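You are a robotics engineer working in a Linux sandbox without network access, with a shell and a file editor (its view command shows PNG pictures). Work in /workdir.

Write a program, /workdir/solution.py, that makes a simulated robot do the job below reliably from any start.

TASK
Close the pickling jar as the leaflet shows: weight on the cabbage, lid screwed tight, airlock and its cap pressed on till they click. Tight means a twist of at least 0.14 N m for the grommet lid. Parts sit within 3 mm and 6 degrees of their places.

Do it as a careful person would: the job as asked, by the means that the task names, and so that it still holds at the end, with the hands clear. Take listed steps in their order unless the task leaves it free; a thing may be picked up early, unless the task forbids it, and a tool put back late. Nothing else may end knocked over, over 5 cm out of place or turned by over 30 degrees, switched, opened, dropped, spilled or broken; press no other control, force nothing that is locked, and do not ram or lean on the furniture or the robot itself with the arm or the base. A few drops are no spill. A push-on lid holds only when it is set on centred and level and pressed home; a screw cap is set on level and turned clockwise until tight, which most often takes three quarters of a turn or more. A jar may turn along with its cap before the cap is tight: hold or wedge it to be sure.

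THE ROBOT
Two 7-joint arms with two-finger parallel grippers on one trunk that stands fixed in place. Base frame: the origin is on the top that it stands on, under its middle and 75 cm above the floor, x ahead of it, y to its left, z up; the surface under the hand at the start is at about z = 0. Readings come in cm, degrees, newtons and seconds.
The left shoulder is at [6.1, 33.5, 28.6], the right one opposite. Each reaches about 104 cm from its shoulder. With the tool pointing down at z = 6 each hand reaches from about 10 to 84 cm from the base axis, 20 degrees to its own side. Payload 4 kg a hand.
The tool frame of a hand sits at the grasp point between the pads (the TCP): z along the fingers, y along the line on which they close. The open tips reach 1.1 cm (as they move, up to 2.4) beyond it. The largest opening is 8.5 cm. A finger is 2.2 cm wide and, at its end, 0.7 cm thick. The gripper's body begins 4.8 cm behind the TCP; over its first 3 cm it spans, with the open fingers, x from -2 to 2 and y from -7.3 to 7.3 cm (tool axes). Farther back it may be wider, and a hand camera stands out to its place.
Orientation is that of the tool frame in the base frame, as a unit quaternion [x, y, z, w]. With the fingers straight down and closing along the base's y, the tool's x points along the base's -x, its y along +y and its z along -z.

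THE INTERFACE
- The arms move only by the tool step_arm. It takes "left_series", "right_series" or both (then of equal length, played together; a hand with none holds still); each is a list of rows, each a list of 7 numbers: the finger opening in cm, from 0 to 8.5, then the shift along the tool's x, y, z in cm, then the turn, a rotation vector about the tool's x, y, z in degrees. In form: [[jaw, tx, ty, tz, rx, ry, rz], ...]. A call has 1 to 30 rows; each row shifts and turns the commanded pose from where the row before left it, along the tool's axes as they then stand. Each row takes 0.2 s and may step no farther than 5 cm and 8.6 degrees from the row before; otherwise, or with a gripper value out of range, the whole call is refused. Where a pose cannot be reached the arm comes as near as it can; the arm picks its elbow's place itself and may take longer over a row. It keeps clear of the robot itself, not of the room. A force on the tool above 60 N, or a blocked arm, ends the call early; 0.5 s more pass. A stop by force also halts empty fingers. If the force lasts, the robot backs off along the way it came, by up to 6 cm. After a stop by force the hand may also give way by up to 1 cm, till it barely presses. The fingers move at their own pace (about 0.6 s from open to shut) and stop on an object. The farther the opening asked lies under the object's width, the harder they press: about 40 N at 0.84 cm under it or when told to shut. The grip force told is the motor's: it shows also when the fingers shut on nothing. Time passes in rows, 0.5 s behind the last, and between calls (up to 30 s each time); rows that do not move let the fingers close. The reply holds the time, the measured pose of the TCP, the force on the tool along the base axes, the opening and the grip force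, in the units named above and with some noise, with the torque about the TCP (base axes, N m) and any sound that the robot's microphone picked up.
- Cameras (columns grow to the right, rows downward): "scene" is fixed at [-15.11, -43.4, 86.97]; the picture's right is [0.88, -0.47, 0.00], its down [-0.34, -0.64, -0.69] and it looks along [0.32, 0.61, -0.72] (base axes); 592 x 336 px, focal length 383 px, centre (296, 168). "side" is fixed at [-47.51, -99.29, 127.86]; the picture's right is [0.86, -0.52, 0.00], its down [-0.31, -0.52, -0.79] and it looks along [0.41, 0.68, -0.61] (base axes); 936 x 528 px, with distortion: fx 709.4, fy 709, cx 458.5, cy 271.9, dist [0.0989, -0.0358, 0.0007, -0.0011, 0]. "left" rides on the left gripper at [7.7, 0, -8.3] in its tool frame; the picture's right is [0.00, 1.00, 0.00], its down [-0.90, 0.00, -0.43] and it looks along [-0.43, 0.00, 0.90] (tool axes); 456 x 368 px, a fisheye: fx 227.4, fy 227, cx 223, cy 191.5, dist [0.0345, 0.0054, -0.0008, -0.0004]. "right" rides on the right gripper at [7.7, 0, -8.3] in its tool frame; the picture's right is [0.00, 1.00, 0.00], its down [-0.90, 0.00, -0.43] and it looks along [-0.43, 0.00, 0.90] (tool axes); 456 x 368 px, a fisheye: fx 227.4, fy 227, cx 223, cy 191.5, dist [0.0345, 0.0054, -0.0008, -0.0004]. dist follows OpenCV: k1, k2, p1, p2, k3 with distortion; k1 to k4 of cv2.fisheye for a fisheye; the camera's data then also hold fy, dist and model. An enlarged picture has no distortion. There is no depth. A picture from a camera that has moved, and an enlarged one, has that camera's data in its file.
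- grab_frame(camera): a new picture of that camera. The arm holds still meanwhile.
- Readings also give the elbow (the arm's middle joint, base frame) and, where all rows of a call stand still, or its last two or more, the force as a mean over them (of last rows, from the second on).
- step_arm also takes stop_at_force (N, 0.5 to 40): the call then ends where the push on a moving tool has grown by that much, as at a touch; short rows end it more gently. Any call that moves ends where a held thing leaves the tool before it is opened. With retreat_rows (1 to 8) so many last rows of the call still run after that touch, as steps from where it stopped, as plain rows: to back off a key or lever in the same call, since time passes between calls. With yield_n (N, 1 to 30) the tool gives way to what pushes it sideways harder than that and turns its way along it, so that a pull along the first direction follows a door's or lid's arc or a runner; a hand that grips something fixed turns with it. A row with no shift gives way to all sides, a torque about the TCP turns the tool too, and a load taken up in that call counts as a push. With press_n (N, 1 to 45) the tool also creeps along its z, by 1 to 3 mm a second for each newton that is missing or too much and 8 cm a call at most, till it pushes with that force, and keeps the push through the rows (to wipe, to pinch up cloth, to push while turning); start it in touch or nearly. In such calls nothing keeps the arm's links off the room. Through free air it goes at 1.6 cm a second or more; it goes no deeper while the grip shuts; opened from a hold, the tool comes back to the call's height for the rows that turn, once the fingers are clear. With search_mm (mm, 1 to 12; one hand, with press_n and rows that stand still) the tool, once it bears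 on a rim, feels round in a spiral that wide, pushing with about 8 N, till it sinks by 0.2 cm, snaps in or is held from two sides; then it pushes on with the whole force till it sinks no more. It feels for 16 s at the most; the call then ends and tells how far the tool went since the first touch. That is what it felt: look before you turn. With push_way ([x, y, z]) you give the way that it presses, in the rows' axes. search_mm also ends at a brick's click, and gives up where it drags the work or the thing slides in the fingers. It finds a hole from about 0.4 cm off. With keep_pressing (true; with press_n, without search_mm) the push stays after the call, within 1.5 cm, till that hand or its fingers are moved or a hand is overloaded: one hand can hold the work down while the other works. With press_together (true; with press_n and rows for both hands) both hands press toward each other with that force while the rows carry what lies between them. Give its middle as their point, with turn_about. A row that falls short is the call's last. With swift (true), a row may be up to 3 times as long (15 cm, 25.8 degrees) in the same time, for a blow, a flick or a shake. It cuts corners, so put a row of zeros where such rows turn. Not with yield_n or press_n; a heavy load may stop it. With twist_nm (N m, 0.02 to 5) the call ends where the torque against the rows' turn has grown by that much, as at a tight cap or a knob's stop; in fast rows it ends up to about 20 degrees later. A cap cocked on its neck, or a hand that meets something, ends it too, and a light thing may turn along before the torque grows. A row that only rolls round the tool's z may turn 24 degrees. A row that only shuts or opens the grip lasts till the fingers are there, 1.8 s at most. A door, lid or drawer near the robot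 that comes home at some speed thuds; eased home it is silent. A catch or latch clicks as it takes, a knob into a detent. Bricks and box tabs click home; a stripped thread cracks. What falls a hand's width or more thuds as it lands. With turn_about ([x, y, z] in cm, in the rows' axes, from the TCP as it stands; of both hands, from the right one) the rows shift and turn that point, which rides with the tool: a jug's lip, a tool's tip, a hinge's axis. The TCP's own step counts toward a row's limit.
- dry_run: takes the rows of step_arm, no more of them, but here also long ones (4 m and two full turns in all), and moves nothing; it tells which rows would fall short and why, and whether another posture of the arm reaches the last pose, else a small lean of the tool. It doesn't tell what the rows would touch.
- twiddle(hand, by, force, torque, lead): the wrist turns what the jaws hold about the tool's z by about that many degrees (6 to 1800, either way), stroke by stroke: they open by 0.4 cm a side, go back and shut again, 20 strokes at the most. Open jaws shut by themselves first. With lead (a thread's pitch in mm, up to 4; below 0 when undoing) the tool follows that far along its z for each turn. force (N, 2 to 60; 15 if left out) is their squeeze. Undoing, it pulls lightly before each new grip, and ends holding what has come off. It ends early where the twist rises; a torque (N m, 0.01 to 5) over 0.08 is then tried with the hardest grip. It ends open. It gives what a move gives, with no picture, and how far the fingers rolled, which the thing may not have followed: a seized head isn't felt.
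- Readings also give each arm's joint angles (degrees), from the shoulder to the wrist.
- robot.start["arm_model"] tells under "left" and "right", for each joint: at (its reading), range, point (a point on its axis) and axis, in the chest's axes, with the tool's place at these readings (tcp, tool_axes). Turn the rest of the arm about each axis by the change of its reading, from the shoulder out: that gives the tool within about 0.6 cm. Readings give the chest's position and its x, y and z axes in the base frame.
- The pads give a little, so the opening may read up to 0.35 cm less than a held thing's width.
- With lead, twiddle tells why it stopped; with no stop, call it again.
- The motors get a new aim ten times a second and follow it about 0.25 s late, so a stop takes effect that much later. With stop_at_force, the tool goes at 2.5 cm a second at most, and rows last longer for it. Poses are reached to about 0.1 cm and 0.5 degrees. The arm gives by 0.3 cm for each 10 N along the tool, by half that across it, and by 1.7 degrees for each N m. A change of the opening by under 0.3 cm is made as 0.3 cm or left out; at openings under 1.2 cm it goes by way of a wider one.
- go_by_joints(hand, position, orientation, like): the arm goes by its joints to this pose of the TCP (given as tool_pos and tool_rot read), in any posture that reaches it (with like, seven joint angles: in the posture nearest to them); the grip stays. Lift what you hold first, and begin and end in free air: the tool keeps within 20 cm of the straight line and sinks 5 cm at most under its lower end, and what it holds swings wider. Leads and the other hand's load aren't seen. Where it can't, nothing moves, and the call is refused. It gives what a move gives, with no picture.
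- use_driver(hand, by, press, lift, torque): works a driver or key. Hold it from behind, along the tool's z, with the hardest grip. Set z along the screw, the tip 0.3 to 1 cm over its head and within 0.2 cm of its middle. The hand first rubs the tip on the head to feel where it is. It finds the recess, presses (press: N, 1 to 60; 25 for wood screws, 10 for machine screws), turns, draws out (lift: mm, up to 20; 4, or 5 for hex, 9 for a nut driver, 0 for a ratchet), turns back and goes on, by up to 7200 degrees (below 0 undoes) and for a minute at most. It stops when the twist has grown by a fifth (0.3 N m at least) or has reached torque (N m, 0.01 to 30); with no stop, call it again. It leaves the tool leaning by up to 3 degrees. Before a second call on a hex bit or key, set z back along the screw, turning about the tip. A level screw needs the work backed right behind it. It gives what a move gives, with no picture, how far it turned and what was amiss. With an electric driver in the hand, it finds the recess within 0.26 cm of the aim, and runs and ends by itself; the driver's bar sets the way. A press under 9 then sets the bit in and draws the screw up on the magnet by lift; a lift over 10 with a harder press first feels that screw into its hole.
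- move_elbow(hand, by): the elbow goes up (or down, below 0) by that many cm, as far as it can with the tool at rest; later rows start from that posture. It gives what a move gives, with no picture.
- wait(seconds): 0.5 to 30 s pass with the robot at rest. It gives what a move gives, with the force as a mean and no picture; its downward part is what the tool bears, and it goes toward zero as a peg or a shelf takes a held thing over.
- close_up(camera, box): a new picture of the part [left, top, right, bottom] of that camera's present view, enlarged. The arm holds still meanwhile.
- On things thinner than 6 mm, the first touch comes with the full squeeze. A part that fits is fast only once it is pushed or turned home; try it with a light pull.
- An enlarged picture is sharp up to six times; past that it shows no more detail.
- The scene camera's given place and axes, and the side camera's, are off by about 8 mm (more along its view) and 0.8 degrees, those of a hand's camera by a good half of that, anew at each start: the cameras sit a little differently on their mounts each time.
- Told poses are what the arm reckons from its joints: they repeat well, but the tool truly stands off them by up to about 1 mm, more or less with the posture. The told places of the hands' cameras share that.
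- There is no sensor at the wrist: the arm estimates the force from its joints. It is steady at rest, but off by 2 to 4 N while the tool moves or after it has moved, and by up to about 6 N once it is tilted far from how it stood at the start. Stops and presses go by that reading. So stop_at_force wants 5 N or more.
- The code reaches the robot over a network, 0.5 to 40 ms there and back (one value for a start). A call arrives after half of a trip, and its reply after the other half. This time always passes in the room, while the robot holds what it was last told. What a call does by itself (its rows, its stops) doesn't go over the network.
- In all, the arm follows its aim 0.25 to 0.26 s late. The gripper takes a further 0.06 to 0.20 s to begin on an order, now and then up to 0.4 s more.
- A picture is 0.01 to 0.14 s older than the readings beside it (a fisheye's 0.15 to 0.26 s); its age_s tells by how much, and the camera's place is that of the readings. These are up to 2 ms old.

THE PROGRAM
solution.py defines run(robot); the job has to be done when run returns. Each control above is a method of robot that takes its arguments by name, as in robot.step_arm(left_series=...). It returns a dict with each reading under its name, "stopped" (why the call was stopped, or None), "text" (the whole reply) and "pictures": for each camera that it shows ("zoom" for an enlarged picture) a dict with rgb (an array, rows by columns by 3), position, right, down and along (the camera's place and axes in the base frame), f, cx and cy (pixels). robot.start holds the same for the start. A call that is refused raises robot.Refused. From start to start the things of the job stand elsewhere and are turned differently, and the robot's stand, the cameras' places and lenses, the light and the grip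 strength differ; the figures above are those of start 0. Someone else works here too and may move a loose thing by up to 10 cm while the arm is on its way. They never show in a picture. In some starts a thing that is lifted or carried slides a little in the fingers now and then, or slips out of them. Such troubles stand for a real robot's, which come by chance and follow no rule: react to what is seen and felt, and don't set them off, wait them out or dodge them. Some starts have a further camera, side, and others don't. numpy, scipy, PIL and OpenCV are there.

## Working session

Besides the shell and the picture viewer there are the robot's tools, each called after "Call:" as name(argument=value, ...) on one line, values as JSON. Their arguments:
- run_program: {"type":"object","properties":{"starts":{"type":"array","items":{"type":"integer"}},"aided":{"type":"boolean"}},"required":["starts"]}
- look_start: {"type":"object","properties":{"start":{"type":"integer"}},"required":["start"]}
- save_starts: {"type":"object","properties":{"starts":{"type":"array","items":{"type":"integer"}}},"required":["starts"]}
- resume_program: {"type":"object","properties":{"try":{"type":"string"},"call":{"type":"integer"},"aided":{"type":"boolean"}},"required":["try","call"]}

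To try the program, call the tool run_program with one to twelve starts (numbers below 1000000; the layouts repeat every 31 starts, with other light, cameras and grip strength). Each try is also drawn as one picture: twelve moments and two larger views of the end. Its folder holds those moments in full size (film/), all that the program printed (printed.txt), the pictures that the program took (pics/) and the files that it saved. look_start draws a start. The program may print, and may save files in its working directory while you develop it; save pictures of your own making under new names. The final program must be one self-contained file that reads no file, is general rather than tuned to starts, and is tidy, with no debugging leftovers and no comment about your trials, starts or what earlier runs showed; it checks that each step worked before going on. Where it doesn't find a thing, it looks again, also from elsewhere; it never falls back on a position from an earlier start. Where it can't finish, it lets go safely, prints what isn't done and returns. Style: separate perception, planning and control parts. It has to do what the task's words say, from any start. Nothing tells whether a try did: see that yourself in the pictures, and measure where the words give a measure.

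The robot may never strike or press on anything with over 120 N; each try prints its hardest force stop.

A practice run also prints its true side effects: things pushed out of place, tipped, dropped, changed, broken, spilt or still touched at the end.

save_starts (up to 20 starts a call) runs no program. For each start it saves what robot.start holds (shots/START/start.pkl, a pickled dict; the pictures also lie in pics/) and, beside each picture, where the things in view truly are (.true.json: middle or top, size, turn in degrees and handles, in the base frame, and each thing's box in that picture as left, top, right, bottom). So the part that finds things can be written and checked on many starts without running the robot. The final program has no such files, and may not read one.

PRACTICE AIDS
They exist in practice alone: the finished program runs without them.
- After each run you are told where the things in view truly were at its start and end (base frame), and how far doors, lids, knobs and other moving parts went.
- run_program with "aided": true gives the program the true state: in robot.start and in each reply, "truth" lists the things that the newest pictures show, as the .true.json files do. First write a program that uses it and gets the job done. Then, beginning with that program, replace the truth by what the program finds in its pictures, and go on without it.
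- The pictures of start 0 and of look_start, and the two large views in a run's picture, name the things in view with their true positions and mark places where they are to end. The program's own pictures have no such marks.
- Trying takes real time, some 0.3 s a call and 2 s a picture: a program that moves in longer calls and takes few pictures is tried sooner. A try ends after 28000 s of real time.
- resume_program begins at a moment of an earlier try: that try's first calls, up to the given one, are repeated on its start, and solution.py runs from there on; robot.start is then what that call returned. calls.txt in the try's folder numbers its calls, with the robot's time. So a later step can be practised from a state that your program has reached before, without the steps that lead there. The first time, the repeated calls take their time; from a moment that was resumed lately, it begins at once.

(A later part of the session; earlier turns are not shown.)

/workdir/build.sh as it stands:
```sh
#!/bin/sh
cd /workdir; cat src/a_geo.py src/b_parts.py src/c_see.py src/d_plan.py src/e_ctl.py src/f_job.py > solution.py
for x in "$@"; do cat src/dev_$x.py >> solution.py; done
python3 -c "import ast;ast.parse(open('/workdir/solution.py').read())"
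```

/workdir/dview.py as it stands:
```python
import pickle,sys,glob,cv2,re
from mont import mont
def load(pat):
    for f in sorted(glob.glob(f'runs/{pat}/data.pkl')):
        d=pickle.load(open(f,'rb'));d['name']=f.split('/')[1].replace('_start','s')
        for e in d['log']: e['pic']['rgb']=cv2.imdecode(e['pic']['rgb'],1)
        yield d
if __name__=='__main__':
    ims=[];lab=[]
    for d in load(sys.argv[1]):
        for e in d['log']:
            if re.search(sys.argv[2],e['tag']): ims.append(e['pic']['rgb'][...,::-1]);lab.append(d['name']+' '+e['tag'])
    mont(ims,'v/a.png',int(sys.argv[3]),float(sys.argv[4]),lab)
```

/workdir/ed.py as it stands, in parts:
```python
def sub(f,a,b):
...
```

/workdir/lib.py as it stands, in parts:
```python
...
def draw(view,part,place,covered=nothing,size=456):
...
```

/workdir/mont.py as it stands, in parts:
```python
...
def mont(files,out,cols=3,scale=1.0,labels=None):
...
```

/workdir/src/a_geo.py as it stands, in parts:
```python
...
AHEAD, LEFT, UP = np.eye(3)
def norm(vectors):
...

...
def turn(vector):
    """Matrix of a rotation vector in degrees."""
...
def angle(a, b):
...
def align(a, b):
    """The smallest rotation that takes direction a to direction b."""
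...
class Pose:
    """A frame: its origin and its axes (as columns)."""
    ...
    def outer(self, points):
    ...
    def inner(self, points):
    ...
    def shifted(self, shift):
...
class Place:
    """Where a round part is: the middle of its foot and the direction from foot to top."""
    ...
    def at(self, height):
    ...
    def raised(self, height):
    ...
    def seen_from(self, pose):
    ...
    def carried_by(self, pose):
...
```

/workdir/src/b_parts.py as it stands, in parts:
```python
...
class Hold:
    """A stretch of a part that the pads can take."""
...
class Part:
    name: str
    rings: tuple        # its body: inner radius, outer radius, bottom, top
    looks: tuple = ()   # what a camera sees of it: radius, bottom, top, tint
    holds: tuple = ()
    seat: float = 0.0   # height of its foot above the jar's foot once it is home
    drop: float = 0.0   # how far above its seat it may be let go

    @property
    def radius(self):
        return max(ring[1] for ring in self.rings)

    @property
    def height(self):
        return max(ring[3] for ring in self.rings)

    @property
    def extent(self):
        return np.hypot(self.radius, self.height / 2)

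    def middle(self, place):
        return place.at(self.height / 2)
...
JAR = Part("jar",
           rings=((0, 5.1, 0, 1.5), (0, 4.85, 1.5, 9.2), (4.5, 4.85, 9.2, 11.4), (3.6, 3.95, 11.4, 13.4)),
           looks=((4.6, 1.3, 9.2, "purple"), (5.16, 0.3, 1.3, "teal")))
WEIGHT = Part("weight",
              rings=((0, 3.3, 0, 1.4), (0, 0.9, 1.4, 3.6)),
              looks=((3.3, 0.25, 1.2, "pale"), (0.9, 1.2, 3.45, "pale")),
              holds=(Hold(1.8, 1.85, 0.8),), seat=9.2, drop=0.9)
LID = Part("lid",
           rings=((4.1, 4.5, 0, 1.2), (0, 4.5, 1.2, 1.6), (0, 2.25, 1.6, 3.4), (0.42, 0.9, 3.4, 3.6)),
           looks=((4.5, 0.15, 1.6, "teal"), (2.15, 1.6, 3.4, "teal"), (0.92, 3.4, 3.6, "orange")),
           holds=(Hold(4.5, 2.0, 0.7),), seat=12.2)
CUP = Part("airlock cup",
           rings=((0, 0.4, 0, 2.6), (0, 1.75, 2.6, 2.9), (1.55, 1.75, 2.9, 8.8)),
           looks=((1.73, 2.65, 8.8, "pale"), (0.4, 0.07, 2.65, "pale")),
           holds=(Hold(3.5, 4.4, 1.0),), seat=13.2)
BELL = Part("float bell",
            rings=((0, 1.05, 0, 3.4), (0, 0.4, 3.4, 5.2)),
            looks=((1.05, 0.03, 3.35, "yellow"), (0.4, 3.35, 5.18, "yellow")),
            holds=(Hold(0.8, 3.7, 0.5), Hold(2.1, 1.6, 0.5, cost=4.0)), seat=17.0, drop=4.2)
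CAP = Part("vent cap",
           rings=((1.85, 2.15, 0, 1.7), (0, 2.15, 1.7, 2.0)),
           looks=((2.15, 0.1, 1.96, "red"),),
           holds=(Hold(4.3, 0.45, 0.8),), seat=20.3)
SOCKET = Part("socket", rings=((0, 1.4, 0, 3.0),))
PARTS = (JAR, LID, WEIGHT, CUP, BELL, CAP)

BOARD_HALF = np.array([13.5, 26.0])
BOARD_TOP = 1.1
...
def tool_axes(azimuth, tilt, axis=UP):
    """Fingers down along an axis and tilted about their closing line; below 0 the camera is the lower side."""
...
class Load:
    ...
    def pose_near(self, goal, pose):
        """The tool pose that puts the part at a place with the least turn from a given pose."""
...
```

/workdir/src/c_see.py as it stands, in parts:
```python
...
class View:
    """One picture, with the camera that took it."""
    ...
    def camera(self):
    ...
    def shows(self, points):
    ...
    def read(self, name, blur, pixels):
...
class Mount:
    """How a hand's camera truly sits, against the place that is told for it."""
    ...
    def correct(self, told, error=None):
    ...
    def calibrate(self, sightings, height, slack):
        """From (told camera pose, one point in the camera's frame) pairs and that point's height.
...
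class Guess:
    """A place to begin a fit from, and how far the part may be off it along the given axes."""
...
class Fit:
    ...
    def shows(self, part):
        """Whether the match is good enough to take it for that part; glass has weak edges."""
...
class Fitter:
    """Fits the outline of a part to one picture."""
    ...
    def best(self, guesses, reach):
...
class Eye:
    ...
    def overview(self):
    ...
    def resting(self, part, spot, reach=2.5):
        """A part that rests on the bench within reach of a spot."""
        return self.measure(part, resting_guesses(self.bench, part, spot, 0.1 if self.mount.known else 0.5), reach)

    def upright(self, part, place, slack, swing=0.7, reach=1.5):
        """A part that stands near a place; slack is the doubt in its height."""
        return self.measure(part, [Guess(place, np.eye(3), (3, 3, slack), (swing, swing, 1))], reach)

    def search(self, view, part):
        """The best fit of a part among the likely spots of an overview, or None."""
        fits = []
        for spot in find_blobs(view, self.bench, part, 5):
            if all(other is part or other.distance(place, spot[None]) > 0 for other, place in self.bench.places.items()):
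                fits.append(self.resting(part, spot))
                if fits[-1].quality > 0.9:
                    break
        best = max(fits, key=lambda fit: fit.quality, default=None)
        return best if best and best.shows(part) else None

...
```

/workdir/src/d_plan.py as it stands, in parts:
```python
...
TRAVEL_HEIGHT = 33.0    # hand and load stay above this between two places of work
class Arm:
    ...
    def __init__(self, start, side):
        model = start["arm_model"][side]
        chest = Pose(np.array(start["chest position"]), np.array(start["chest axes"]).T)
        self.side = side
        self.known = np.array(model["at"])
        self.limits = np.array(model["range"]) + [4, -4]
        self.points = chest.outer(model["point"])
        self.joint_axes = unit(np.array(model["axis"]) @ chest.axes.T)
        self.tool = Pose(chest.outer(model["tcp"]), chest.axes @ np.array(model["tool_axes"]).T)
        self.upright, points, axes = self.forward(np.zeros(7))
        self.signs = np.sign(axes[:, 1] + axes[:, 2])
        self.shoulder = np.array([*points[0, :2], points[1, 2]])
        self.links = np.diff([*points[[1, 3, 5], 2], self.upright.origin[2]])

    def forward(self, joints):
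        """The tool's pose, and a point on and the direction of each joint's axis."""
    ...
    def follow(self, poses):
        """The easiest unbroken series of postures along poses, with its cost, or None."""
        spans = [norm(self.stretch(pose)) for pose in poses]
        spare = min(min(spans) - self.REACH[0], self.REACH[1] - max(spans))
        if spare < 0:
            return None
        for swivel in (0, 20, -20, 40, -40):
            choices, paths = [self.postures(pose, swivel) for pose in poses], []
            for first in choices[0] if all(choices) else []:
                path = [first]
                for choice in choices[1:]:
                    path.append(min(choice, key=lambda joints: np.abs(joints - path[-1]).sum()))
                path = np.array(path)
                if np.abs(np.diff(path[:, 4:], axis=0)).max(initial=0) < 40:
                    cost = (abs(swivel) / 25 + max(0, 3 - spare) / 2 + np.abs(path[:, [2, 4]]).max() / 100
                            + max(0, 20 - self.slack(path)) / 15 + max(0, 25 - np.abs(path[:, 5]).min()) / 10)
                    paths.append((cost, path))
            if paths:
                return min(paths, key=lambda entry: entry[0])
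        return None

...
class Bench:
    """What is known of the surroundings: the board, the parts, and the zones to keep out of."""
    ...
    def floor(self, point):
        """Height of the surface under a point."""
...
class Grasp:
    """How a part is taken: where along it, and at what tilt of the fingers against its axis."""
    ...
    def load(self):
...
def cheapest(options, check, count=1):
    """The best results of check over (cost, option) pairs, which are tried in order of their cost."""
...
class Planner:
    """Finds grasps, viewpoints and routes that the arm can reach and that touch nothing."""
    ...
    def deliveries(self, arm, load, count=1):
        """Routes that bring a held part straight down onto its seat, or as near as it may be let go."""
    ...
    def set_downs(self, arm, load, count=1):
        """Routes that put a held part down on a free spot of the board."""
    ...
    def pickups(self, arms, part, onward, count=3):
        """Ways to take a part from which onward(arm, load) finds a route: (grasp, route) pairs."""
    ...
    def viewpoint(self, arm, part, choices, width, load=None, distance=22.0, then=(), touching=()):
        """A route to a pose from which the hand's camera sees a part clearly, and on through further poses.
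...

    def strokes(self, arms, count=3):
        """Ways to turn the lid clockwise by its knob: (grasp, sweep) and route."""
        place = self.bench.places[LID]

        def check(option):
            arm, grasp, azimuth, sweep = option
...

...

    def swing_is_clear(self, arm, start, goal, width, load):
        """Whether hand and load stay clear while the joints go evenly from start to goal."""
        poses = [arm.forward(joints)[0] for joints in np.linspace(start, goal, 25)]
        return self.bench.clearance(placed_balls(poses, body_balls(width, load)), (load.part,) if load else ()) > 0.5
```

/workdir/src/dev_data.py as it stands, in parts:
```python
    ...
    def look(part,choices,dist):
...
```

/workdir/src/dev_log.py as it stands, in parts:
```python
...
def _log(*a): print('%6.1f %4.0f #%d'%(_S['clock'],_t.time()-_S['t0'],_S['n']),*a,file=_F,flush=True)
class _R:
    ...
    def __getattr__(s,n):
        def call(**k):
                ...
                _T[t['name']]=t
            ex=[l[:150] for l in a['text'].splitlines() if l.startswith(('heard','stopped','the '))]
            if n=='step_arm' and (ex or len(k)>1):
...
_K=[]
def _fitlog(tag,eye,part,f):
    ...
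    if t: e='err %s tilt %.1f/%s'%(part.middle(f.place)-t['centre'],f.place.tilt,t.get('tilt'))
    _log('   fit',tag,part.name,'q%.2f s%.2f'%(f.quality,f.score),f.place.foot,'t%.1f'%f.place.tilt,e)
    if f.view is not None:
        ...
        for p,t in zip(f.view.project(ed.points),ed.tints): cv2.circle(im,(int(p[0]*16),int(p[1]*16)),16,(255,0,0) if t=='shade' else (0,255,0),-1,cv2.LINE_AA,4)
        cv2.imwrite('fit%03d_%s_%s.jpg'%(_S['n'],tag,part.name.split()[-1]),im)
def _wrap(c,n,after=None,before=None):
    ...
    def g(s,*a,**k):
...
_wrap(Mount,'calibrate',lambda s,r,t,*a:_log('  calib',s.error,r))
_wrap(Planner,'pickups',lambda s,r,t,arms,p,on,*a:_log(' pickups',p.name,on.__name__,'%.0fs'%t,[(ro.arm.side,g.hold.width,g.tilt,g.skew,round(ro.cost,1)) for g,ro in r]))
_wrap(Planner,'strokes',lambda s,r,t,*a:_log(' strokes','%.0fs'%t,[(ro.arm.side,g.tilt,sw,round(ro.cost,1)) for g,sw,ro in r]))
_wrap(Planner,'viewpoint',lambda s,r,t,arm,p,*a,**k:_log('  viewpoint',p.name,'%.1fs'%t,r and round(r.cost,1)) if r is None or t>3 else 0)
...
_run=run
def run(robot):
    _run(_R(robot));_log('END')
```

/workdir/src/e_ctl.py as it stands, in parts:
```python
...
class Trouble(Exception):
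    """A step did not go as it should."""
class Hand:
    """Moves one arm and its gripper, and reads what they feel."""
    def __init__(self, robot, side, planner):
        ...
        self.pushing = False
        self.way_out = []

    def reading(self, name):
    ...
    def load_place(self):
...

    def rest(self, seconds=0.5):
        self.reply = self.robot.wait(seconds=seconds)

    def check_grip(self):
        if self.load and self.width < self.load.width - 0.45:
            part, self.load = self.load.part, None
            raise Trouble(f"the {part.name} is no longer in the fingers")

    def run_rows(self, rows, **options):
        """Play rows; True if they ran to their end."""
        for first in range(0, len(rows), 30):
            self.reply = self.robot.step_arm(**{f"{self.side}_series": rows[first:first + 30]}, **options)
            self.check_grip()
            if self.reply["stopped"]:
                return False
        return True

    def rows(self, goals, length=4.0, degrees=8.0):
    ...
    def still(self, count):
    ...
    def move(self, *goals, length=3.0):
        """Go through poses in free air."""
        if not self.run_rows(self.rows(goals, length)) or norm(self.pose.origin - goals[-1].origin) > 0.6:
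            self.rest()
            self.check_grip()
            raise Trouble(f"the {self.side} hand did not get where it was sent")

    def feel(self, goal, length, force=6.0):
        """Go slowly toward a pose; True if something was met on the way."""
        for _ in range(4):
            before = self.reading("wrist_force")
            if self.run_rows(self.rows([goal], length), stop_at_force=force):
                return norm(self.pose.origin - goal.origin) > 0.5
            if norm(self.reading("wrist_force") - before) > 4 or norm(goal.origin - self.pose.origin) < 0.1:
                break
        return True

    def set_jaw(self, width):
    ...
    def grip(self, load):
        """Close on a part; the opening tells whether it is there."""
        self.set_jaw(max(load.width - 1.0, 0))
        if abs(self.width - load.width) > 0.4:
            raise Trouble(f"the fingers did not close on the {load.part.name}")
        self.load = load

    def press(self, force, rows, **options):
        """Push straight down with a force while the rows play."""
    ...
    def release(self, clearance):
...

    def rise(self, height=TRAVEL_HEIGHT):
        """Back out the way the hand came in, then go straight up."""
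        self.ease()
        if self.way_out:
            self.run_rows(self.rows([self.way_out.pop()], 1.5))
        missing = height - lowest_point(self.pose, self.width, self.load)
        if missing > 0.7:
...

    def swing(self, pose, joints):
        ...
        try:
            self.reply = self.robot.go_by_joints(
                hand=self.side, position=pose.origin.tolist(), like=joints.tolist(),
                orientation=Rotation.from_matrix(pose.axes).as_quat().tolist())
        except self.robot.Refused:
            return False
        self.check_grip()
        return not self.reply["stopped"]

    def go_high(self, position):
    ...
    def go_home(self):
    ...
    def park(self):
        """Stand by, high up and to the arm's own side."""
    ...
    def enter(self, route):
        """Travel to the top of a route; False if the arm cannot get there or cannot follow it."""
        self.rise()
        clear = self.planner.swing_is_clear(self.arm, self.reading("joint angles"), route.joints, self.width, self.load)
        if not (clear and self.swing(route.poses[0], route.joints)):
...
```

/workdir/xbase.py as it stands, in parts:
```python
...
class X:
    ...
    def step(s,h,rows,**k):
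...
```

View /workdir/v/a.png

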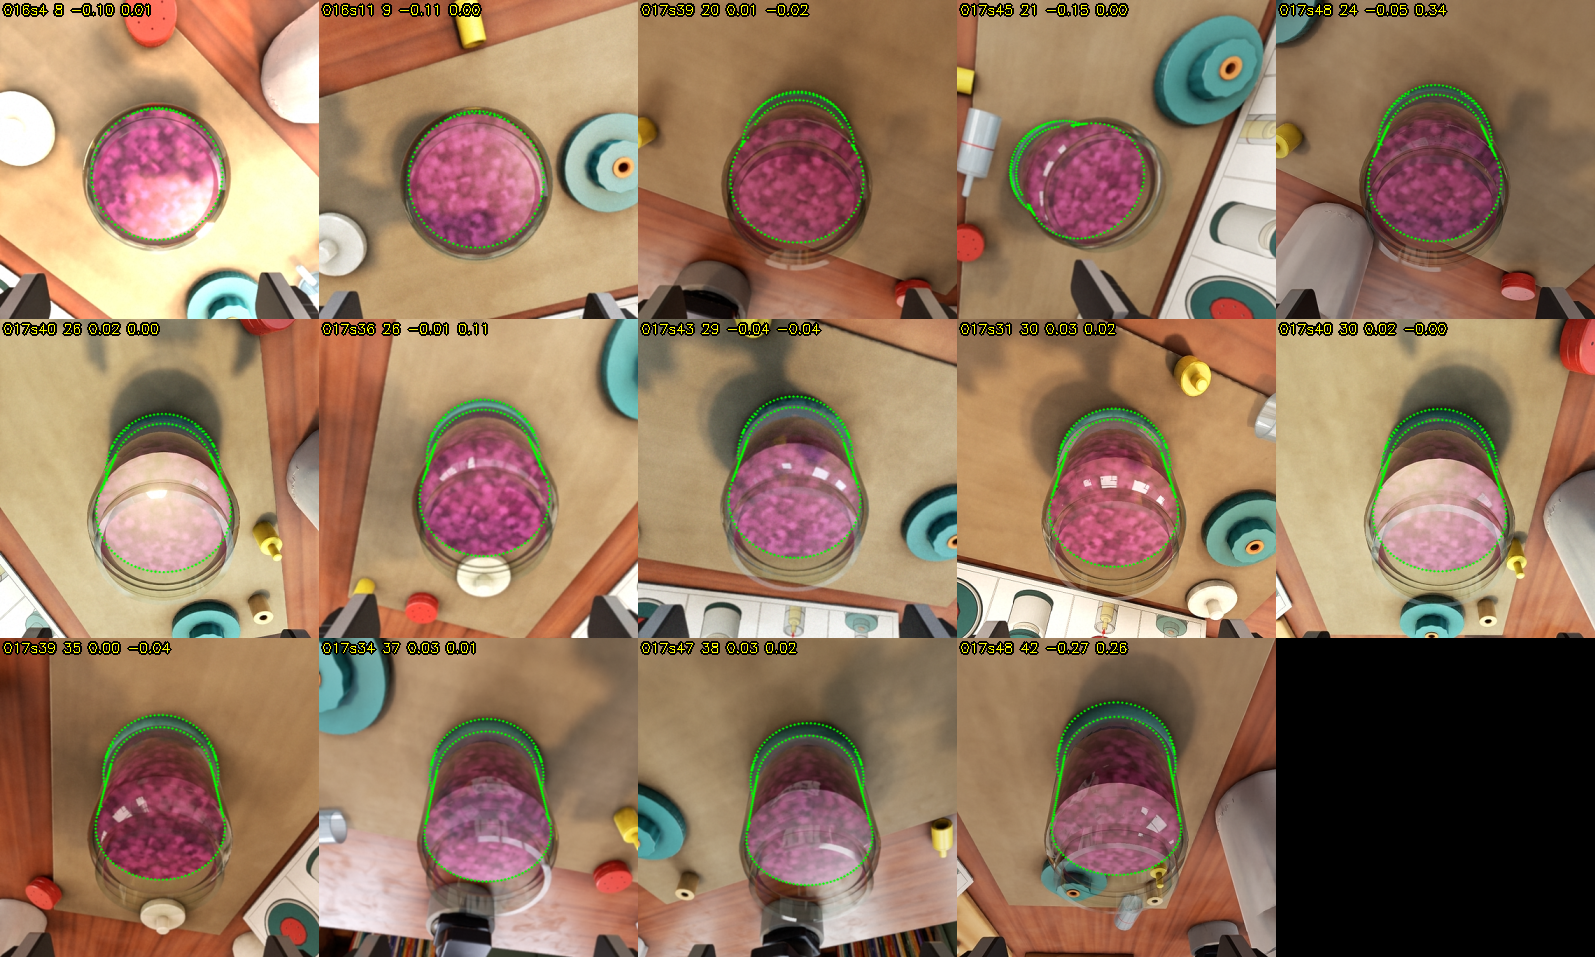

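```bash
cd /workdir && cat > t7.py <<'E'
from lib import *
for d in load('017_start48'):
    T=d['truth'];m=Mount();S=[];c=np.array(T['grommet lid']['centre']);ims=[];lab=[]
    print(c,T['pickling jar']['centre'])
    for e in d['log']:
        if e['tag']=='near grommet lid':
            v=View(e['pic'],m);f=Fitter(v,LID,nothing).best([Guess(Place(c-1.8*UP,UP),np.eye(3),(3,3,3),(.7,.7,1))],1.5)
            S.append((v.told,v.camera.inner(LID.middle(f.place))));print(f.quality,f.score,LID.middle(f.place)-c,e['pose'][0],Pose(*e['pose']).inner(v.told.origin),e['pic'].get('age_s'));ims.append(draw(v,LID,f.place));lab.append('')
    print(m.calibrate(S,2.9,.02),m.error)
    for k in range(5):
        m=Mount();print(k,m.calibrate(S[:k]+S[k+1:],2.9,.02),m.error,m.correct(S[k][0]).outer(S[k][1])-c)
    mont(ims,'v/a.png',5,.7,lab)
E
python3 t7.py; grep -n "" runs/017_start48/calls.txt | sed -n 20,60p | tr '\n' ';'
```

```text
[ 27.  -21.    2.9] [22.0, -38.0, 7.8]
1.0 0.8804767378498953 [-0.29 -0.31  0.47] [ 28.56 -21.04  14.46] [ 7.72 -0.03 -8.26] 0.245
1.0 0.8711736349384187 [ 0.35 -0.86  0.17] [ 26.92 -26.61  28.63] [ 7.72  0.03 -8.32] 0.246
1.0 0.8981687416180661 [0.49 0.29 0.46] [ 25.37 -20.94  14.47] [ 7.66  0.03 -8.27] 0.258
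1.0 0.8553197391122782 [-0.48 -0.03  0.41] [ 26.98 -35.23  22.3 ] [ 7.68  0.01 -8.28] 0.252
1.0 0.8502896602312474 [ 0.05 -0.77  0.31] [ 28.59 -19.34  23.25] [ 7.69  0.   -8.3 ] 0.253
[0.21 0.27 0.12 0.16 0.05] [ 0.39  0.12  0.52 -0.03 -0.15  0.4 ]
0 [0.13 0.12 0.08 0.19] [ 0.59  0.2   0.41 -0.05 -0.25 -0.19] [0.09 0.18 0.19]
1 [0.14 0.07 0.11 0.05] [0.2  0.29 0.58 0.43 0.35 0.58] [-0.17 -0.48 -0.15]
2 [0.07 0.15 0.04 0.1 ] [-0.02 -0.11  0.36 -0.54  0.11  1.69] [0.26 0.18 0.13]
3 [0.04 0.11 0.03 0.15] [ 0.4  -0.16  0.49 -0.93 -0.3   0.25] [-0.16 -0.43 -0.24]
4 [0.31 0.13 0.18 0.14] [ 0.39  0.11  0.52 -0.17 -0.1   0.28] [ 0.13 -0.11  0.05]
20:20 43.0 s dry_run;21:21 45.1 s step_arm;22:22 46.1 s wait;23:23 46.2 s close_up;24:24 47.8 s step_arm;25:25 60.0 s go_by_joints;26:26 60.0 s dry_run;27:27 61.2 s step_arm;28:28 62.2 s wait;29:29 62.2 s close_up;30:30 63.3 s step_arm;31:31 66.3 s go_by_joints;32:32 66.3 s dry_run;33:33 68.5 s step_arm;34:34 69.5 s wait;35:35 69.5 s close_up;36:36 71.2 s step_arm;37:37 79.4 s go_by_joints;38:38 79.5 s dry_run;39:39 81.3 s step_arm;40:40 82.4 s wait;41:41 82.4 s close_up;42:42 84.1 s step_arm;43:43 98.4 s go_by_joints;44:44 98.4 s dry_run;45:45 100.0 s step_arm;46:46 101.0 s wait;47:47 101.0 s close_up;48:48 102.3 s step_arm;49:49 112.4 s go_by_joints;50:50 112.4 s dry_run;51:51 114.2 s step_arm;52:52 115.2 s wait;53:53 115.3 s close_up;54:54 116.7 s step_arm;55:55 120.7 s go_by_joints;56:56 120.7 s dry_run;57:57 122.5 s step_arm;58:58 123.5 s wait;59:59 123.5 s close_up;60:60 125.0 s step_arm;
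```

View /workdir/v/a.png

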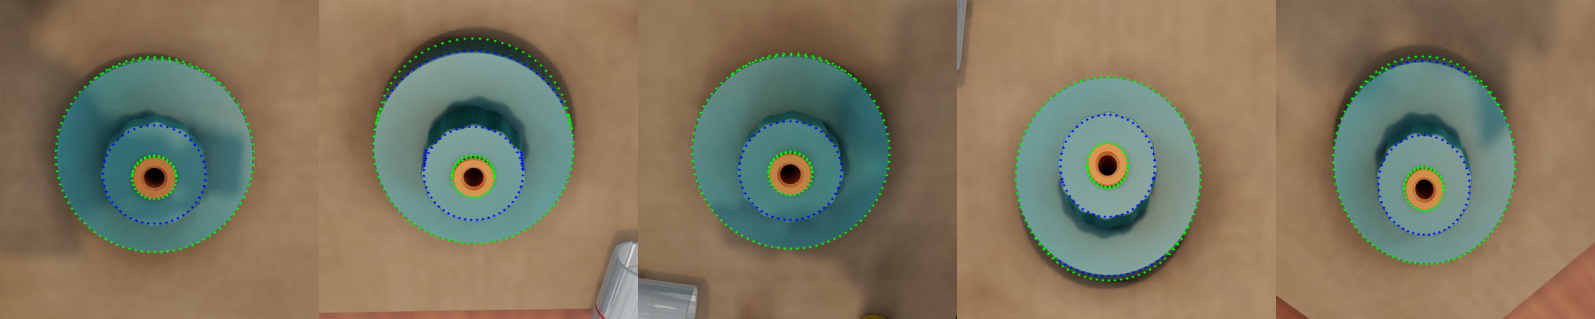

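```bash
cd /workdir && python3 - <<'E'
from ed import sub
# models
sub('b_parts.py','''    drop: float = 0.0   # how far above its seat it may be let go
''','''    entry: float = 0.0  # from this far above its seat it may touch something
    drop: float = 0.0   # how far above its seat it may be let go
    crown: Hold = None  # where the fingertips can press on it from above
''')
sub('b_parts.py','seat=9.2, drop=0.9','seat=9.2, entry=4.6, drop=0.9')
sub('b_parts.py','seat=12.2)','seat=12.2, entry=1.6)')
sub('b_parts.py','seat=13.2)','seat=13.2, entry=3.0, crown=Hold(2.7, 8.8, 0))')
sub('b_parts.py','seat=17.0, drop=4.2','seat=17.0, entry=5.4, drop=4.2')
sub('b_parts.py','seat=20.3)','seat=21.2, entry=1.3, crown=Hold(0, 2.0, 0))')
sub('b_parts.py','rings=((1.85, 2.15, 0, 1.7), (0, 2.15, 1.7, 2.0))','rings=((0, 2.15, 0, 2.0),)')
sub('b_parts.py','BOARD_HALF =','''THREAD_PITCH = 0.4
THREAD_RISE = 0.6       # a lid that is only set on stands this much above its seat
BOARD_HALF =''')
# perception
sub('c_see.py','0.1 if self.mount.known','0.04 if self.mount.known')
sub('c_see.py','if fits[-1].quality > 0.9:','if fits[-1].quality > (0.6 if part is JAR else 0.9):')
sub('c_see.py','''    def upright(self, part, place, slack, swing=0.7, reach=1.5):
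        """A part that stands near a place; slack is the doubt in its height."""''','''    def near(self, part, place, slack, swing=0.7, reach=1.5):
        """A part that stands near a place; slack and swing are the doubts in its height and its tilt."""''')
# planner
sub('d_plan.py','''        self.known = np.array(model["at"])
''','''        self.known = self.joints = np.array(model["at"])
''')
sub('d_plan.py','''np.abs(path[:, 5]).min()) / 10)''','''np.abs(path[:, 5]).min()) / 10
                            + np.abs(first - self.joints).max() / 400)''')
s=open('src/d_plan.py').read()
a=s.index('    def strokes(');b=s.index('    def swing_is_clear')
s=s[:a]+'''    def from_above(self, arms, part, hold, sweeps=(0,), count=3):
        """Ways to meet a part on the jar from above and turn clockwise by a sweep: (grasp, sweep, route)."""
        place = self.bench.places[part]

        def check(option):
            arm, grasp, azimuth, sweep = option
            poses = [grasp.pose(place, azimuth - turned) for turned in range(0, sweep + 1, 15)]
            return self.route(arm, poses, grasp.opening, None, (part,), wanted=3.0)

        options = [(extra + abs(tilt) / 4 + (max(sweeps) - sweep) / 40, (arm, Grasp(part, hold, tilt), azimuth, sweep))
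                   for arm, extra in arms for tilt in (0, 5, -5, 10, -10, 20, -20, 30, -30)
                   for sweep in sweeps for azimuth in range(0, 360, 30)]
        return [(option[1], option[3], route) for option, route in cheapest(options, check, count)]

'''+s[b:]
open('src/d_plan.py','w').write(s)
sub('d_plan.py','''    def swing_is_clear(self, arm, start, goal, width, load):
        """Whether hand and load stay clear while the joints go evenly from start to goal."""
        poses = [arm.forward(joints)[0] for joints in np.linspace(start, goal, 25)]''','''    def swing_is_clear(self, arm, goal, width, load):
        """Whether hand and load stay clear while the joints go evenly to a posture."""
        poses = [arm.forward(joints)[0] for joints in np.linspace(arm.joints, goal, 25)]''')
# control
sub('e_ctl.py','self.arm, self.reading("joint angles"), route.joints','self.arm, route.joints')
sub('e_ctl.py','''    @property
    def clicked(self):
        return any(line.startswith("heard") and ("snap" in line or "click" in line)
                   for line in self.reply["text"].splitlines())

''','')
sub('e_ctl.py','''        self.way_out = []
''','''        self.clicked = False
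        self.way_out = None
''')
sub('e_ctl.py','''    def rest(self, seconds=0.5):
        self.reply = self.robot.wait(seconds=seconds)

    def check_grip(self):
''','''    def call(self, control, **arguments):
        """Use one of the robot's controls, and note what was heard and whether the load is still there."""
        self.reply = control(**arguments)
        self.arm.joints = self.reading("joint angles")
        sounds = " ".join(line for line in self.reply["text"].splitlines() if line.startswith("heard"))
        self.clicked |= "snap" in sounds or "click" in sounds
''')
sub('e_ctl.py','''is no longer in the fingers")
''','''is no longer in the fingers")
        return not self.reply["stopped"]

    def rest(self):
        self.call(self.robot.wait, seconds=0.5)
''')
sub('e_ctl.py','''        for first in range(0, len(rows), 30):
            self.reply = self.robot.step_arm(**{f"{self.side}_series": rows[first:first + 30]}, **options)
            self.check_grip()
            if self.reply["stopped"]:
                return False
        return True
''','''        return all(self.call(self.robot.step_arm, **{f"{self.side}_series": rows[first:first + 30]}, **options)
                   for first in range(0, len(rows), 30))
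''')
sub('e_ctl.py','''            self.rest()
            self.check_grip()
''','''            self.rest()
''')
sub('e_ctl.py','''        for _ in range(4):
            before = self.reading("wrist_force")
            if self.run_rows(self.rows([goal], length), stop_at_force=force):
                return norm(self.pose.origin - goal.origin) > 0.5
            if norm(self.reading("wrist_force") - before) > 4 or norm(goal.origin - self.pose.origin) < 0.1:
                break
        return True
''','''        for _ in range(4):
            before = self.pose.origin
            if self.run_rows(self.rows([goal], length), stop_at_force=force):
                return norm(self.pose.origin - goal.origin) > 0.5
            if norm(self.pose.origin - before) < 0.15:
                break
        return True
''')
sub('e_ctl.py','''        if self.way_out:
            self.run_rows(self.rows([self.way_out.pop()], 1.5))
''','''        way_out, self.way_out = self.way_out, None
        if way_out:
            self.run_rows(self.rows([way_out], 1.5))
''')
sub('e_ctl.py','''            self.reply = self.robot.go_by_joints(
                hand=self.side, position=pose.origin.tolist(), like=joints.tolist(),
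                orientation=Rotation.from_matrix(pose.axes).as_quat().tolist())
        except self.robot.Refused:
            return False
        self.check_grip()
        return not self.reply["stopped"]
''','''            return self.call(self.robot.go_by_joints, hand=self.side, position=pose.origin.tolist(),
                             orientation=Rotation.from_matrix(pose.axes).as_quat().tolist(), like=joints.tolist())
        except self.robot.Refused:
            return False
''')
sub('e_ctl.py','''        if abs(self.width - load.width) > 0.4:
''','''        if abs(self.width - load.width) > 0.4:
            self.release(2.0)
''')
sub('e_ctl.py','''    def rise(self, height''','''    def twist(self, pivot, degrees, force, **options):
        """Turn clockwise about the upright through a point while pressing down; True if it ran to its end."""
        turns = np.linspace(0, -degrees, 1 + int(np.ceil(degrees / 5)))[1:]
        rows = self.rows([self.pose.turned(turn(step * UP), pivot) for step in turns])
        return self.press(force, rows + self.still(2 if degrees < 10 else 0), **options)

    def rise(self, height''')
E
cat > src/f_job.py <<'E'

# ======================================================================================
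# The job
# ======================================================================================

ATTEMPTS = 6
CALIBRATION_VIEWS = ((-135, 0, 20), (-45, -20, 34), (45, 0, 20), (135, 15, 30), (90, -35, 20), (0, -15, 24), (-90, 10, 26))
LID_PRESS = 20          # keeps the jar from turning along with its lid
TIGHT = 0.3             # the twist that counts as tight, with room for the error of the reading


class Job:
    """The leaflet's steps, each of them checked and tried again where it fails."""

    def __init__(self, robot):
        self.bench = Bench()
        self.places = self.bench.places
        self.planner = Planner(self.bench)
        self.right, self.left = (Hand(robot, side, self.planner) for side in ("right", "left"))
        self.hands = {hand.arm: hand for hand in (self.right, self.left)}
        self.arms = [(self.right.arm, 0.0), (self.left.arm, 1.5)]
        self.seated = set()

    # ---- looking ----

    def claim(self, hand):
        """Give a hand the room over the bench."""
        (self.left if hand is self.right else self.right).park()

    def hover(self, hand, x, y):
        """An overview from high above a spot."""
        self.claim(hand)
        hand.rise(TRAVEL_HEIGHT + 4)
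        if not (hand.go_high((x, y, 42)) or hand.go_home() and hand.go_high((x, y, 42))):
            raise Trouble("the hand cannot get above the bench")
        hand.rest()
        return hand.eye.overview()

    def find_board(self):
        found = []
        for y in (-17, -45, 10, -31, -3):
            view = self.hover(self.right, 29, y)
            found.append((*find_board(view), view))
            if found[-1][0] > 0.85:
                break
        score, self.bench.board, view = max(found, key=lambda entry: entry[0])
        if score < 0.55:
            raise Trouble("the board is not to be seen")
        return view

    def survey(self, parts):
        """Look for loose parts from one spot after the other, until all of them are found."""
        missing = list(parts)
        for part in missing:
            self.places.pop(part, None)
        for across, along in ((3, 0), (3, 20), (3, -20), (-3, 32), (-3, -32), (12, 10), (12, -10)):
            x, y, _ = self.bench.board.outer((across, along, 0))
            view = self.hover(self.right, x, min(y, 12))
            for part in list(missing):
                fit = self.right.eye.search(view, part)
                if fit:
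                    self.places[part] = fit.place
                    missing.remove(part)
            if not missing:
                return
        raise Trouble("not to be seen: " + ", ".join(part.name for part in missing))

    def approach(self, hand, part, choices, distance=22.0):
        """Bring the camera to where it sees a part well; False if there is no such place."""
        route = self.planner.viewpoint(hand.arm, part, choices, hand.width, hand.load, distance)
        if route is None or not hand.enter(route):
            return False
        hand.move(*route.poses)
        hand.rest()
        return True

    def inspect(self, hand, part):
        """Look at a part from any handy side."""
        self.claim(hand)
        choices = [(abs(tilt) / 15, tool_axes(azimuth, tilt)) for azimuth in range(0, 360, 45) for tilt in (0, -20, 20)]
        if not (self.approach(hand, part, choices) or self.approach(hand, part, choices[1::2], 32.0)):
            raise Trouble(f"there is no view of the {part.name}")

    def sight(self, hand, part):
        """Measure a part anew from where the hand is; if it is gone, look round for it."""
        if part in self.seated:
            return self.sight_lid(hand)
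        fit = hand.eye.resting(part, part.middle(self.places[part]), 1.5)
        if not fit.shows(part):
            fit = hand.eye.search(hand.eye.overview(), part)
        if fit is None:
            del self.places[part]
            raise Trouble(f"the {part.name} is not where it was")
        self.places[part] = fit.place
        if part is JAR:
            self.shift_jar(fit.place.foot)

    def sight_lid(self, hand):
        """Measure where the jar stands by the lid on it."""
        fit = hand.eye.near(LID, self.places[LID], 0.05)
        if not fit.shows(LID):
            fit = hand.eye.near(LID, self.places[LID], 0.05, reach=11.0)
        if not fit.shows(LID):
            raise Trouble("the lid on the jar is not to be seen")
        self.shift_jar(fit.place.foot)

    def shift_jar(self, spot):
        for part in (JAR, *self.seated):
            self.places[part] = Place(np.array([*spot[:2], self.places[part].foot[2]]), UP)

    def sight_load(self, hand):
        """Measure the part in the fingers; returns how far it has shifted."""
        load, fit = hand.load, hand.eye.held()
        if not fit.shows(load.part):
            return 0.0
        hand.load = replace(load, place=fit.place.seen_from(hand.pose))
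        return norm(hand.load.place.foot - load.place.foot)

    def calibrate(self, hand):
        """Learn how a hand's camera sits, from views of the lid from several sides."""
        mount, sightings, misses = hand.eye.mount, [], np.ones(1)
        place = self.places[LID]
        height, slack = LID.middle(place)[2], 0.2
        if place.tilt < 3 and LID not in self.seated:
            height, slack = self.bench.floor(place.foot) + LID.height / 2, 0.02
        facing = np.degrees(np.arctan2(*(hand.arm.shoulder - place.foot)[1::-1]))
        for azimuth, tilt, distance in CALIBRATION_VIEWS:
            choices = [(abs(a) / 40 + abs(b) / 15, tool_axes(facing + azimuth + a, tilt + b))
                       for a in (0, 30, -30, 60, -60) for b in (0, 15, -15)]
            if self.approach(hand, LID, choices, distance):
                fit = hand.eye.near(LID, place, 3, 0.7 if place.tilt < 3 else 5)
                if not fit.shows(LID):
                    break
                sightings.append((fit.view.told, fit.view.camera.inner(LID.middle(fit.place))))
                if len(sightings) >= 5:
                    misses = mount.calibrate(sightings, height, slack)
                    if misses.max() < 0.12:
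                        break
        mount.known = misses.max() < 0.4
        if not mount.known:
            mount.error = np.zeros(6)
            self.sight(hand, LID)
            raise Trouble(f"the views of the {hand.side} camera do not agree")

    def ready(self, hand):
        self.claim(hand)
        if not hand.eye.mount.known:
            self.calibrate(hand)

    def prepare(self):
        """Find the board and the parts, and measure them with a camera whose seat is known."""
        view = self.find_board()
        self.survey(PARTS)
        self.ready(self.right)
        self.bench.board = find_board(view)[1]
        self.survey(PARTS)

    # ---- taking and bringing ----

    def come_by(self, route, part, width, onward):
        """Go down toward a route, with a last look at a part on the way; False if the arm cannot."""
        hand = self.hands[route.arm]
        viewing = self.planner.viewpoint(hand.arm, part, [(0, onward[0].axes)], width, hand.load, 19.0, onward, (part,))
        if viewing and hand.enter(viewing):
            hand.move(*viewing.poses[:2])
            hand.rest()
            self.sight(hand, part)
            return True
        self.inspect(hand, part)
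        self.sight(hand, part)
        if hand.load:
            self.sight_load(hand)
        return hand.enter(route)

    def reach_for(self, grasp, route):
        """Come near a part with the fingers open; returns the route's poses, fitted to the last look."""
        hand, part = self.hands[route.arm], grasp.part
        self.ready(hand)
        hand.rise()
        hand.set_jaw(grasp.opening)
        old = self.places[part]
        if not self.come_by(route, LID if part in self.seated else part, grasp.opening, route.poses[1:]):
            return None
        new = self.places[part]
        if norm(part.middle(new) - part.middle(old)) > (1.0 if part in self.seated else 0.35) or angle(new.axis, old.axis) > 4:
            raise Trouble(f"the {part.name} is not quite where it was seen")
        return [pose.turned(align(old.axis, new.axis), old.foot).shifted(new.foot - old.foot) for pose in route.poses[1:]]

    def take(self, ways):
        """Pick a part up by the first of the ways that the arm can follow."""
        for grasp, route in ways:
            hand, poses = self.hands[route.arm], self.reach_for(grasp, route)
            if poses is None:
                continue
            hand.move(poses[0])
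            hand.way_out = poses[0]
            if hand.feel(poses[1], 0.5):
                raise Trouble(f"the fingers met something on the way to the {grasp.part.name}")
            hand.grip(grasp.load())
            del self.places[grasp.part]
            hand.rise()
            hand.rest()
            self.sight_load(hand)
            return hand
        raise Trouble("the arm cannot follow any of the planned ways")

    def put_down(self, hand):
        """Set the held part on a free spot of the board."""
        part = hand.load.part
        route = next((route for route in self.planner.set_downs(hand.arm, hand.load, 3) if hand.enter(route)), None)
        if route is None:
            raise Trouble(f"there is no room to put the {part.name} down")
        hand.move(route.poses[-1].shifted(2 * UP))
        hand.feel(route.poses[-1].shifted(-0.3 * UP), 0.2)
        self.places[part] = hand.load_place
        hand.release(1.5)
        hand.rise()

    def fetch(self, part):
        """The hand that holds a part so that it can be brought to the jar."""
        for hand in self.hands.values():
            if hand.load and self.planner.deliveries(hand.arm, hand.load):
                return hand
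            if hand.load:
                self.put_down(hand)
        for _ in range(3):
            ways = self.planner.pickups(self.arms, part, self.planner.deliveries)
            if ways:
                return self.take(ways)
            ways = self.planner.pickups(self.arms, part, self.planner.set_downs)
            if not ways:
                break
            self.put_down(self.take(ways))
        self.inspect(self.right, part)
        self.sight(self.right, part)
        raise Trouble(f"the {part.name} is out of the fingers' reach")

    def bring(self, hand):
        """Carry the held part over the jar and line it up; returns the tool's pose at the seat."""
        part = hand.load.part
        for route in self.planner.deliveries(hand.arm, hand.load, 3):
            old, pose = self.places[JAR], route.poses[-1]
            drop = hand.load.place.carried_by(pose).foot[2] - old.at(part.seat)[2]
            above = (part.entry - drop) * UP
            if not self.come_by(route, LID if LID in self.seated else JAR, hand.width, [pose.shifted(above + UP)]):
                continue
            if norm(self.places[JAR].foot - old.foot) > 1.0:
                raise Trouble("the jar is not where it was seen")
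            seat = self.places[JAR].raised(part.seat + drop)
            for _ in range(3):
                hand.move(hand.load.pose_near(seat, pose).shifted(above + UP))
                hand.rest()
                if self.sight_load(hand) < 0.3:
                    break
            pose = hand.load.pose_near(seat, pose)
            hand.move(pose.shifted(above))
            return pose
        raise Trouble(f"the arm cannot bring the {part.name} to the jar")

    def standing_off(self, hand):
        """How far the held part is above its seat."""
        return hand.load_place.foot[2] - self.places[JAR].at(hand.load.part.seat)[2]

    def let_go(self, hand, above=0.0):
        part = hand.load.part
        self.seated.add(part)
        self.places[part] = self.places[JAR].raised(part.seat + above)
        hand.release(1.0)
        hand.rise()

    def check(self, hand, part):
        """See that a part sits where it should."""
        hand.rest()
        fit = hand.eye.near(part, self.places[part], 0.5, 5)
        if not fit.shows(part):
            self.inspect(hand, part)
            fit = hand.eye.near(part, self.places[part], 0.5, 5)

    # ---- the steps ----

    def lay_in(self, part):
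        """Lower a part to its seat, or as near as the fingers can go, and let it go."""
        hand = self.fetch(part)
        pose = self.bring(hand)
        if hand.feel(pose, 0.3) and hand.pose.origin[2] > pose.origin[2] + 0.6:
            raise Trouble(f"the {part.name} caught on the way in")
        self.let_go(hand)
        self.check(hand, part)

    def set_lid(self):
        hand = self.fetch(LID)
        pose = self.bring(hand)
        if not hand.feel(pose.shifted(-0.3 * UP), 0.15) or self.standing_off(hand) > THREAD_RISE + 0.35:
            raise Trouble("the lid did not come to sit on the thread")
        self.let_go(hand, THREAD_RISE)

    def stroke(self, hand, grasp, start, sweep):
        """One clockwise turn of the lid; returns the twist that the lid bore at its end."""
        lid = self.places[LID]
        hand.feel(start, 0.3)
        hand.grip(grasp.load())
        hand.press(LID_PRESS, hand.still(5))
        if not hand.twist(lid.foot, sweep - 6, LID_PRESS, twist_nm=0.45):
            hand.twist(lid.foot, 6, LID_PRESS)
        held = hand.reading("torque")[2]
        turned = angle(hand.pose.axes[:, 1], start.axes[:, 1])
        self.places[LID] = lid.raised(max(-THREAD_PITCH * turned / 360, self.places[JAR].at(LID.seat)[2] - lid.foot[2]))
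        hand.release(grasp.opening - grasp.hold.width)
        twist = held - hand.reading("torque")[2]
        if twist < TIGHT:
            start = start.shifted(0.5 * UP)
            hand.move(*(start.turned(turn(-left * UP), lid.foot) for left in np.linspace(turned, 0, 1 + int(np.ceil(turned / 8)))))
        return twist

    def tighten_lid(self):
        for grasp, sweep, route in self.planner.from_above(self.arms, LID, LID.holds[0], (150, 90, 45)):
            hand, poses = self.hands[route.arm], self.reach_for(grasp, route)
            if poses is None:
                continue
            hand.move(poses[0].shifted(2.5 * UP))
            for _ in range(0, 1000, sweep):
                if self.stroke(hand, grasp, grasp.load().pose_near(self.places[LID], poses[0]), sweep) >= TIGHT:
                    hand.rise()
                    self.places[LID] = self.places[JAR].raised(LID.seat)
                    return self.check(hand, LID)
            raise Trouble("the lid does not get tight")
        raise Trouble("no hand can turn the lid")

    def press_until_click(self, hand, forces):
        height = hand.pose.origin[2]
        for force in forces:
            if not hand.clicked and hand.pose.origin[2] > height - 0.6:
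                hand.press(force, hand.still(6))
        return hand.clicked

    def press_home(self, part):
        """Press on a part from above with the fingertips, which bear more than a grip does."""
        for grasp, _, route in self.planner.from_above(self.arms, part, part.crown):
            hand, poses = self.hands[route.arm], self.reach_for(grasp, route)
            if poses is None:
                continue
            hand.set_jaw(part.crown.width)
            hand.move(poses[0].shifted(1.5 * UP))
            hand.clicked = False
            hand.feel(poses[0].shifted(-0.5 * UP), 0.2)
            clicked = self.press_until_click(hand, (20, 30, 38, 45, 45))
            hand.rise()
            if clicked:
                return hand
        raise Trouble(f"the {part.name} does not click")

    def click_on(self, part):
        """Set a part on and press it home, harder and harder until it clicks."""
        clicked = False
        if part not in self.seated:
            hand = self.fetch(part)
            pose = self.bring(hand)
            hand.clicked = False
            hand.feel(pose.shifted(-0.5 * UP), 0.15)
            if self.standing_off(hand) > 0.5:
                hand.press(10, hand.still(3), search_mm=3)
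            if self.standing_off(hand) > 0.5:
                raise Trouble(f"the {part.name} caught on the way in")
            clicked = self.press_until_click(hand, (12, 18, 24))
            self.let_go(hand)
        if not clicked:
            hand = self.press_home(part)
        self.check(hand, part)

    def recover(self):
        """Get the hands clear, and look for what has gone missing."""
        for hand in self.hands.values():
            if hand.load and hand.load.part in self.seated:
                hand.release(2.0)
            if not hand.parked:
                hand.rise()
        held = [hand.load.part for hand in self.hands.values() if hand.load]
        missing = [part for part in PARTS if part not in self.places and part not in held]
        if missing and self.right.eye.mount.known:
            self.survey(missing)

    def attempt(self, step):
        """Try a step until it works; False if it never does."""
        for count in range(ATTEMPTS):
            try:
                if count:
                    self.recover()
                step()
                return True
            except Trouble as trouble:
                print(f"Trouble: {trouble}")
        return False

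    def leave(self):
        """Put down what is still held, and take the hands away."""
        for hand in self.hands.values():
            try:
                hand.rise()
                if hand.load:
                    self.put_down(hand)
            except Trouble as trouble:
                print(f"Trouble: {trouble}")

    def do(self):
        steps = [("find the parts", self.prepare),
                 ("put the weight on the cabbage", partial(self.lay_in, WEIGHT)),
                 ("set the lid on", self.set_lid),
                 ("screw the lid tight", self.tighten_lid),
                 ("press the airlock cup on", partial(self.click_on, CUP)),
                 ("put the float bell in", partial(self.lay_in, BELL)),
                 ("press the vent cap on", partial(self.click_on, CAP))]
        while steps and self.attempt(steps[0][1]):
            steps.pop(0)
        self.leave()
        print("Not done: " + "; ".join(name for name, _ in steps) if steps else "The jar is closed.")


def run(robot):
    Job(robot).do()
E
python3 - <<'E'
import sys;sys.path.insert(0,'/workdir')
from ed import sub
sub('dev_log.py',"""_wrap(Planner,'strokes',lambda s,r,t,*a:_log(' strokes','%.0fs'%t,[(ro.arm.side,g.tilt,sw,round(ro.cost,1)) for g,sw,ro in r]))""","""_wrap(Planner,'from_above',lambda s,r,t,*a:_log(' from_above','%.0fs'%t,[(ro.arm.side,g.tilt,sw,round(float(ro.cost),1)) for g,sw,ro in r]))""")
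sub('dev_log.py',"g.skew,round(ro.cost,1))","g.skew,round(float(ro.cost),1))")
sub('dev_log.py',"'t%.1f'%f.place.tilt,e)","'t%.1f'%f.place.tilt,e,eye.hand.side[0],eye.hand.arm.joints.round().astype(int).tolist())")
sub('dev_log.py',"ex=[l[:150] for","ex=[l[:90] for")
sub('dev_log.py',"""        cv2.imwrite('fit""","""        h=eye.hand;v=f.view
        _K.append(dict(n=_S['n'],tag=tag,part=part.name,rgb=cv2.imencode('.png',v.rgb.astype(np.uint8))[1],told=(v.told.origin,v.told.axes),focal=v.focal,centre=v.centre,error=v.mount.error.copy(),known=v.mount.known,pose=(h.pose.origin,h.pose.axes),width=h.width,side=h.side,joints=h.arm.joints,
          load=h.load and (h.load.part.name,h.load.place.foot,h.load.place.axis,h.load.width),places={p.name:(q.foot,q.axis) for p,q in eye.bench.places.items()},board=(eye.bench.board.origin,eye.bench.board.axes),fit=(f.place.foot,f.place.axis,f.quality),truth=t))
        cv2.imwrite('fit""")
sub('dev_log.py',"    _run(_R(robot));_log('END')","    try: _run(_R(robot));_log('END')\n    finally: _pk.dump(_K,open('fits.pkl','wb'))")
E
./build.sh log
```

```text
(no output)
```

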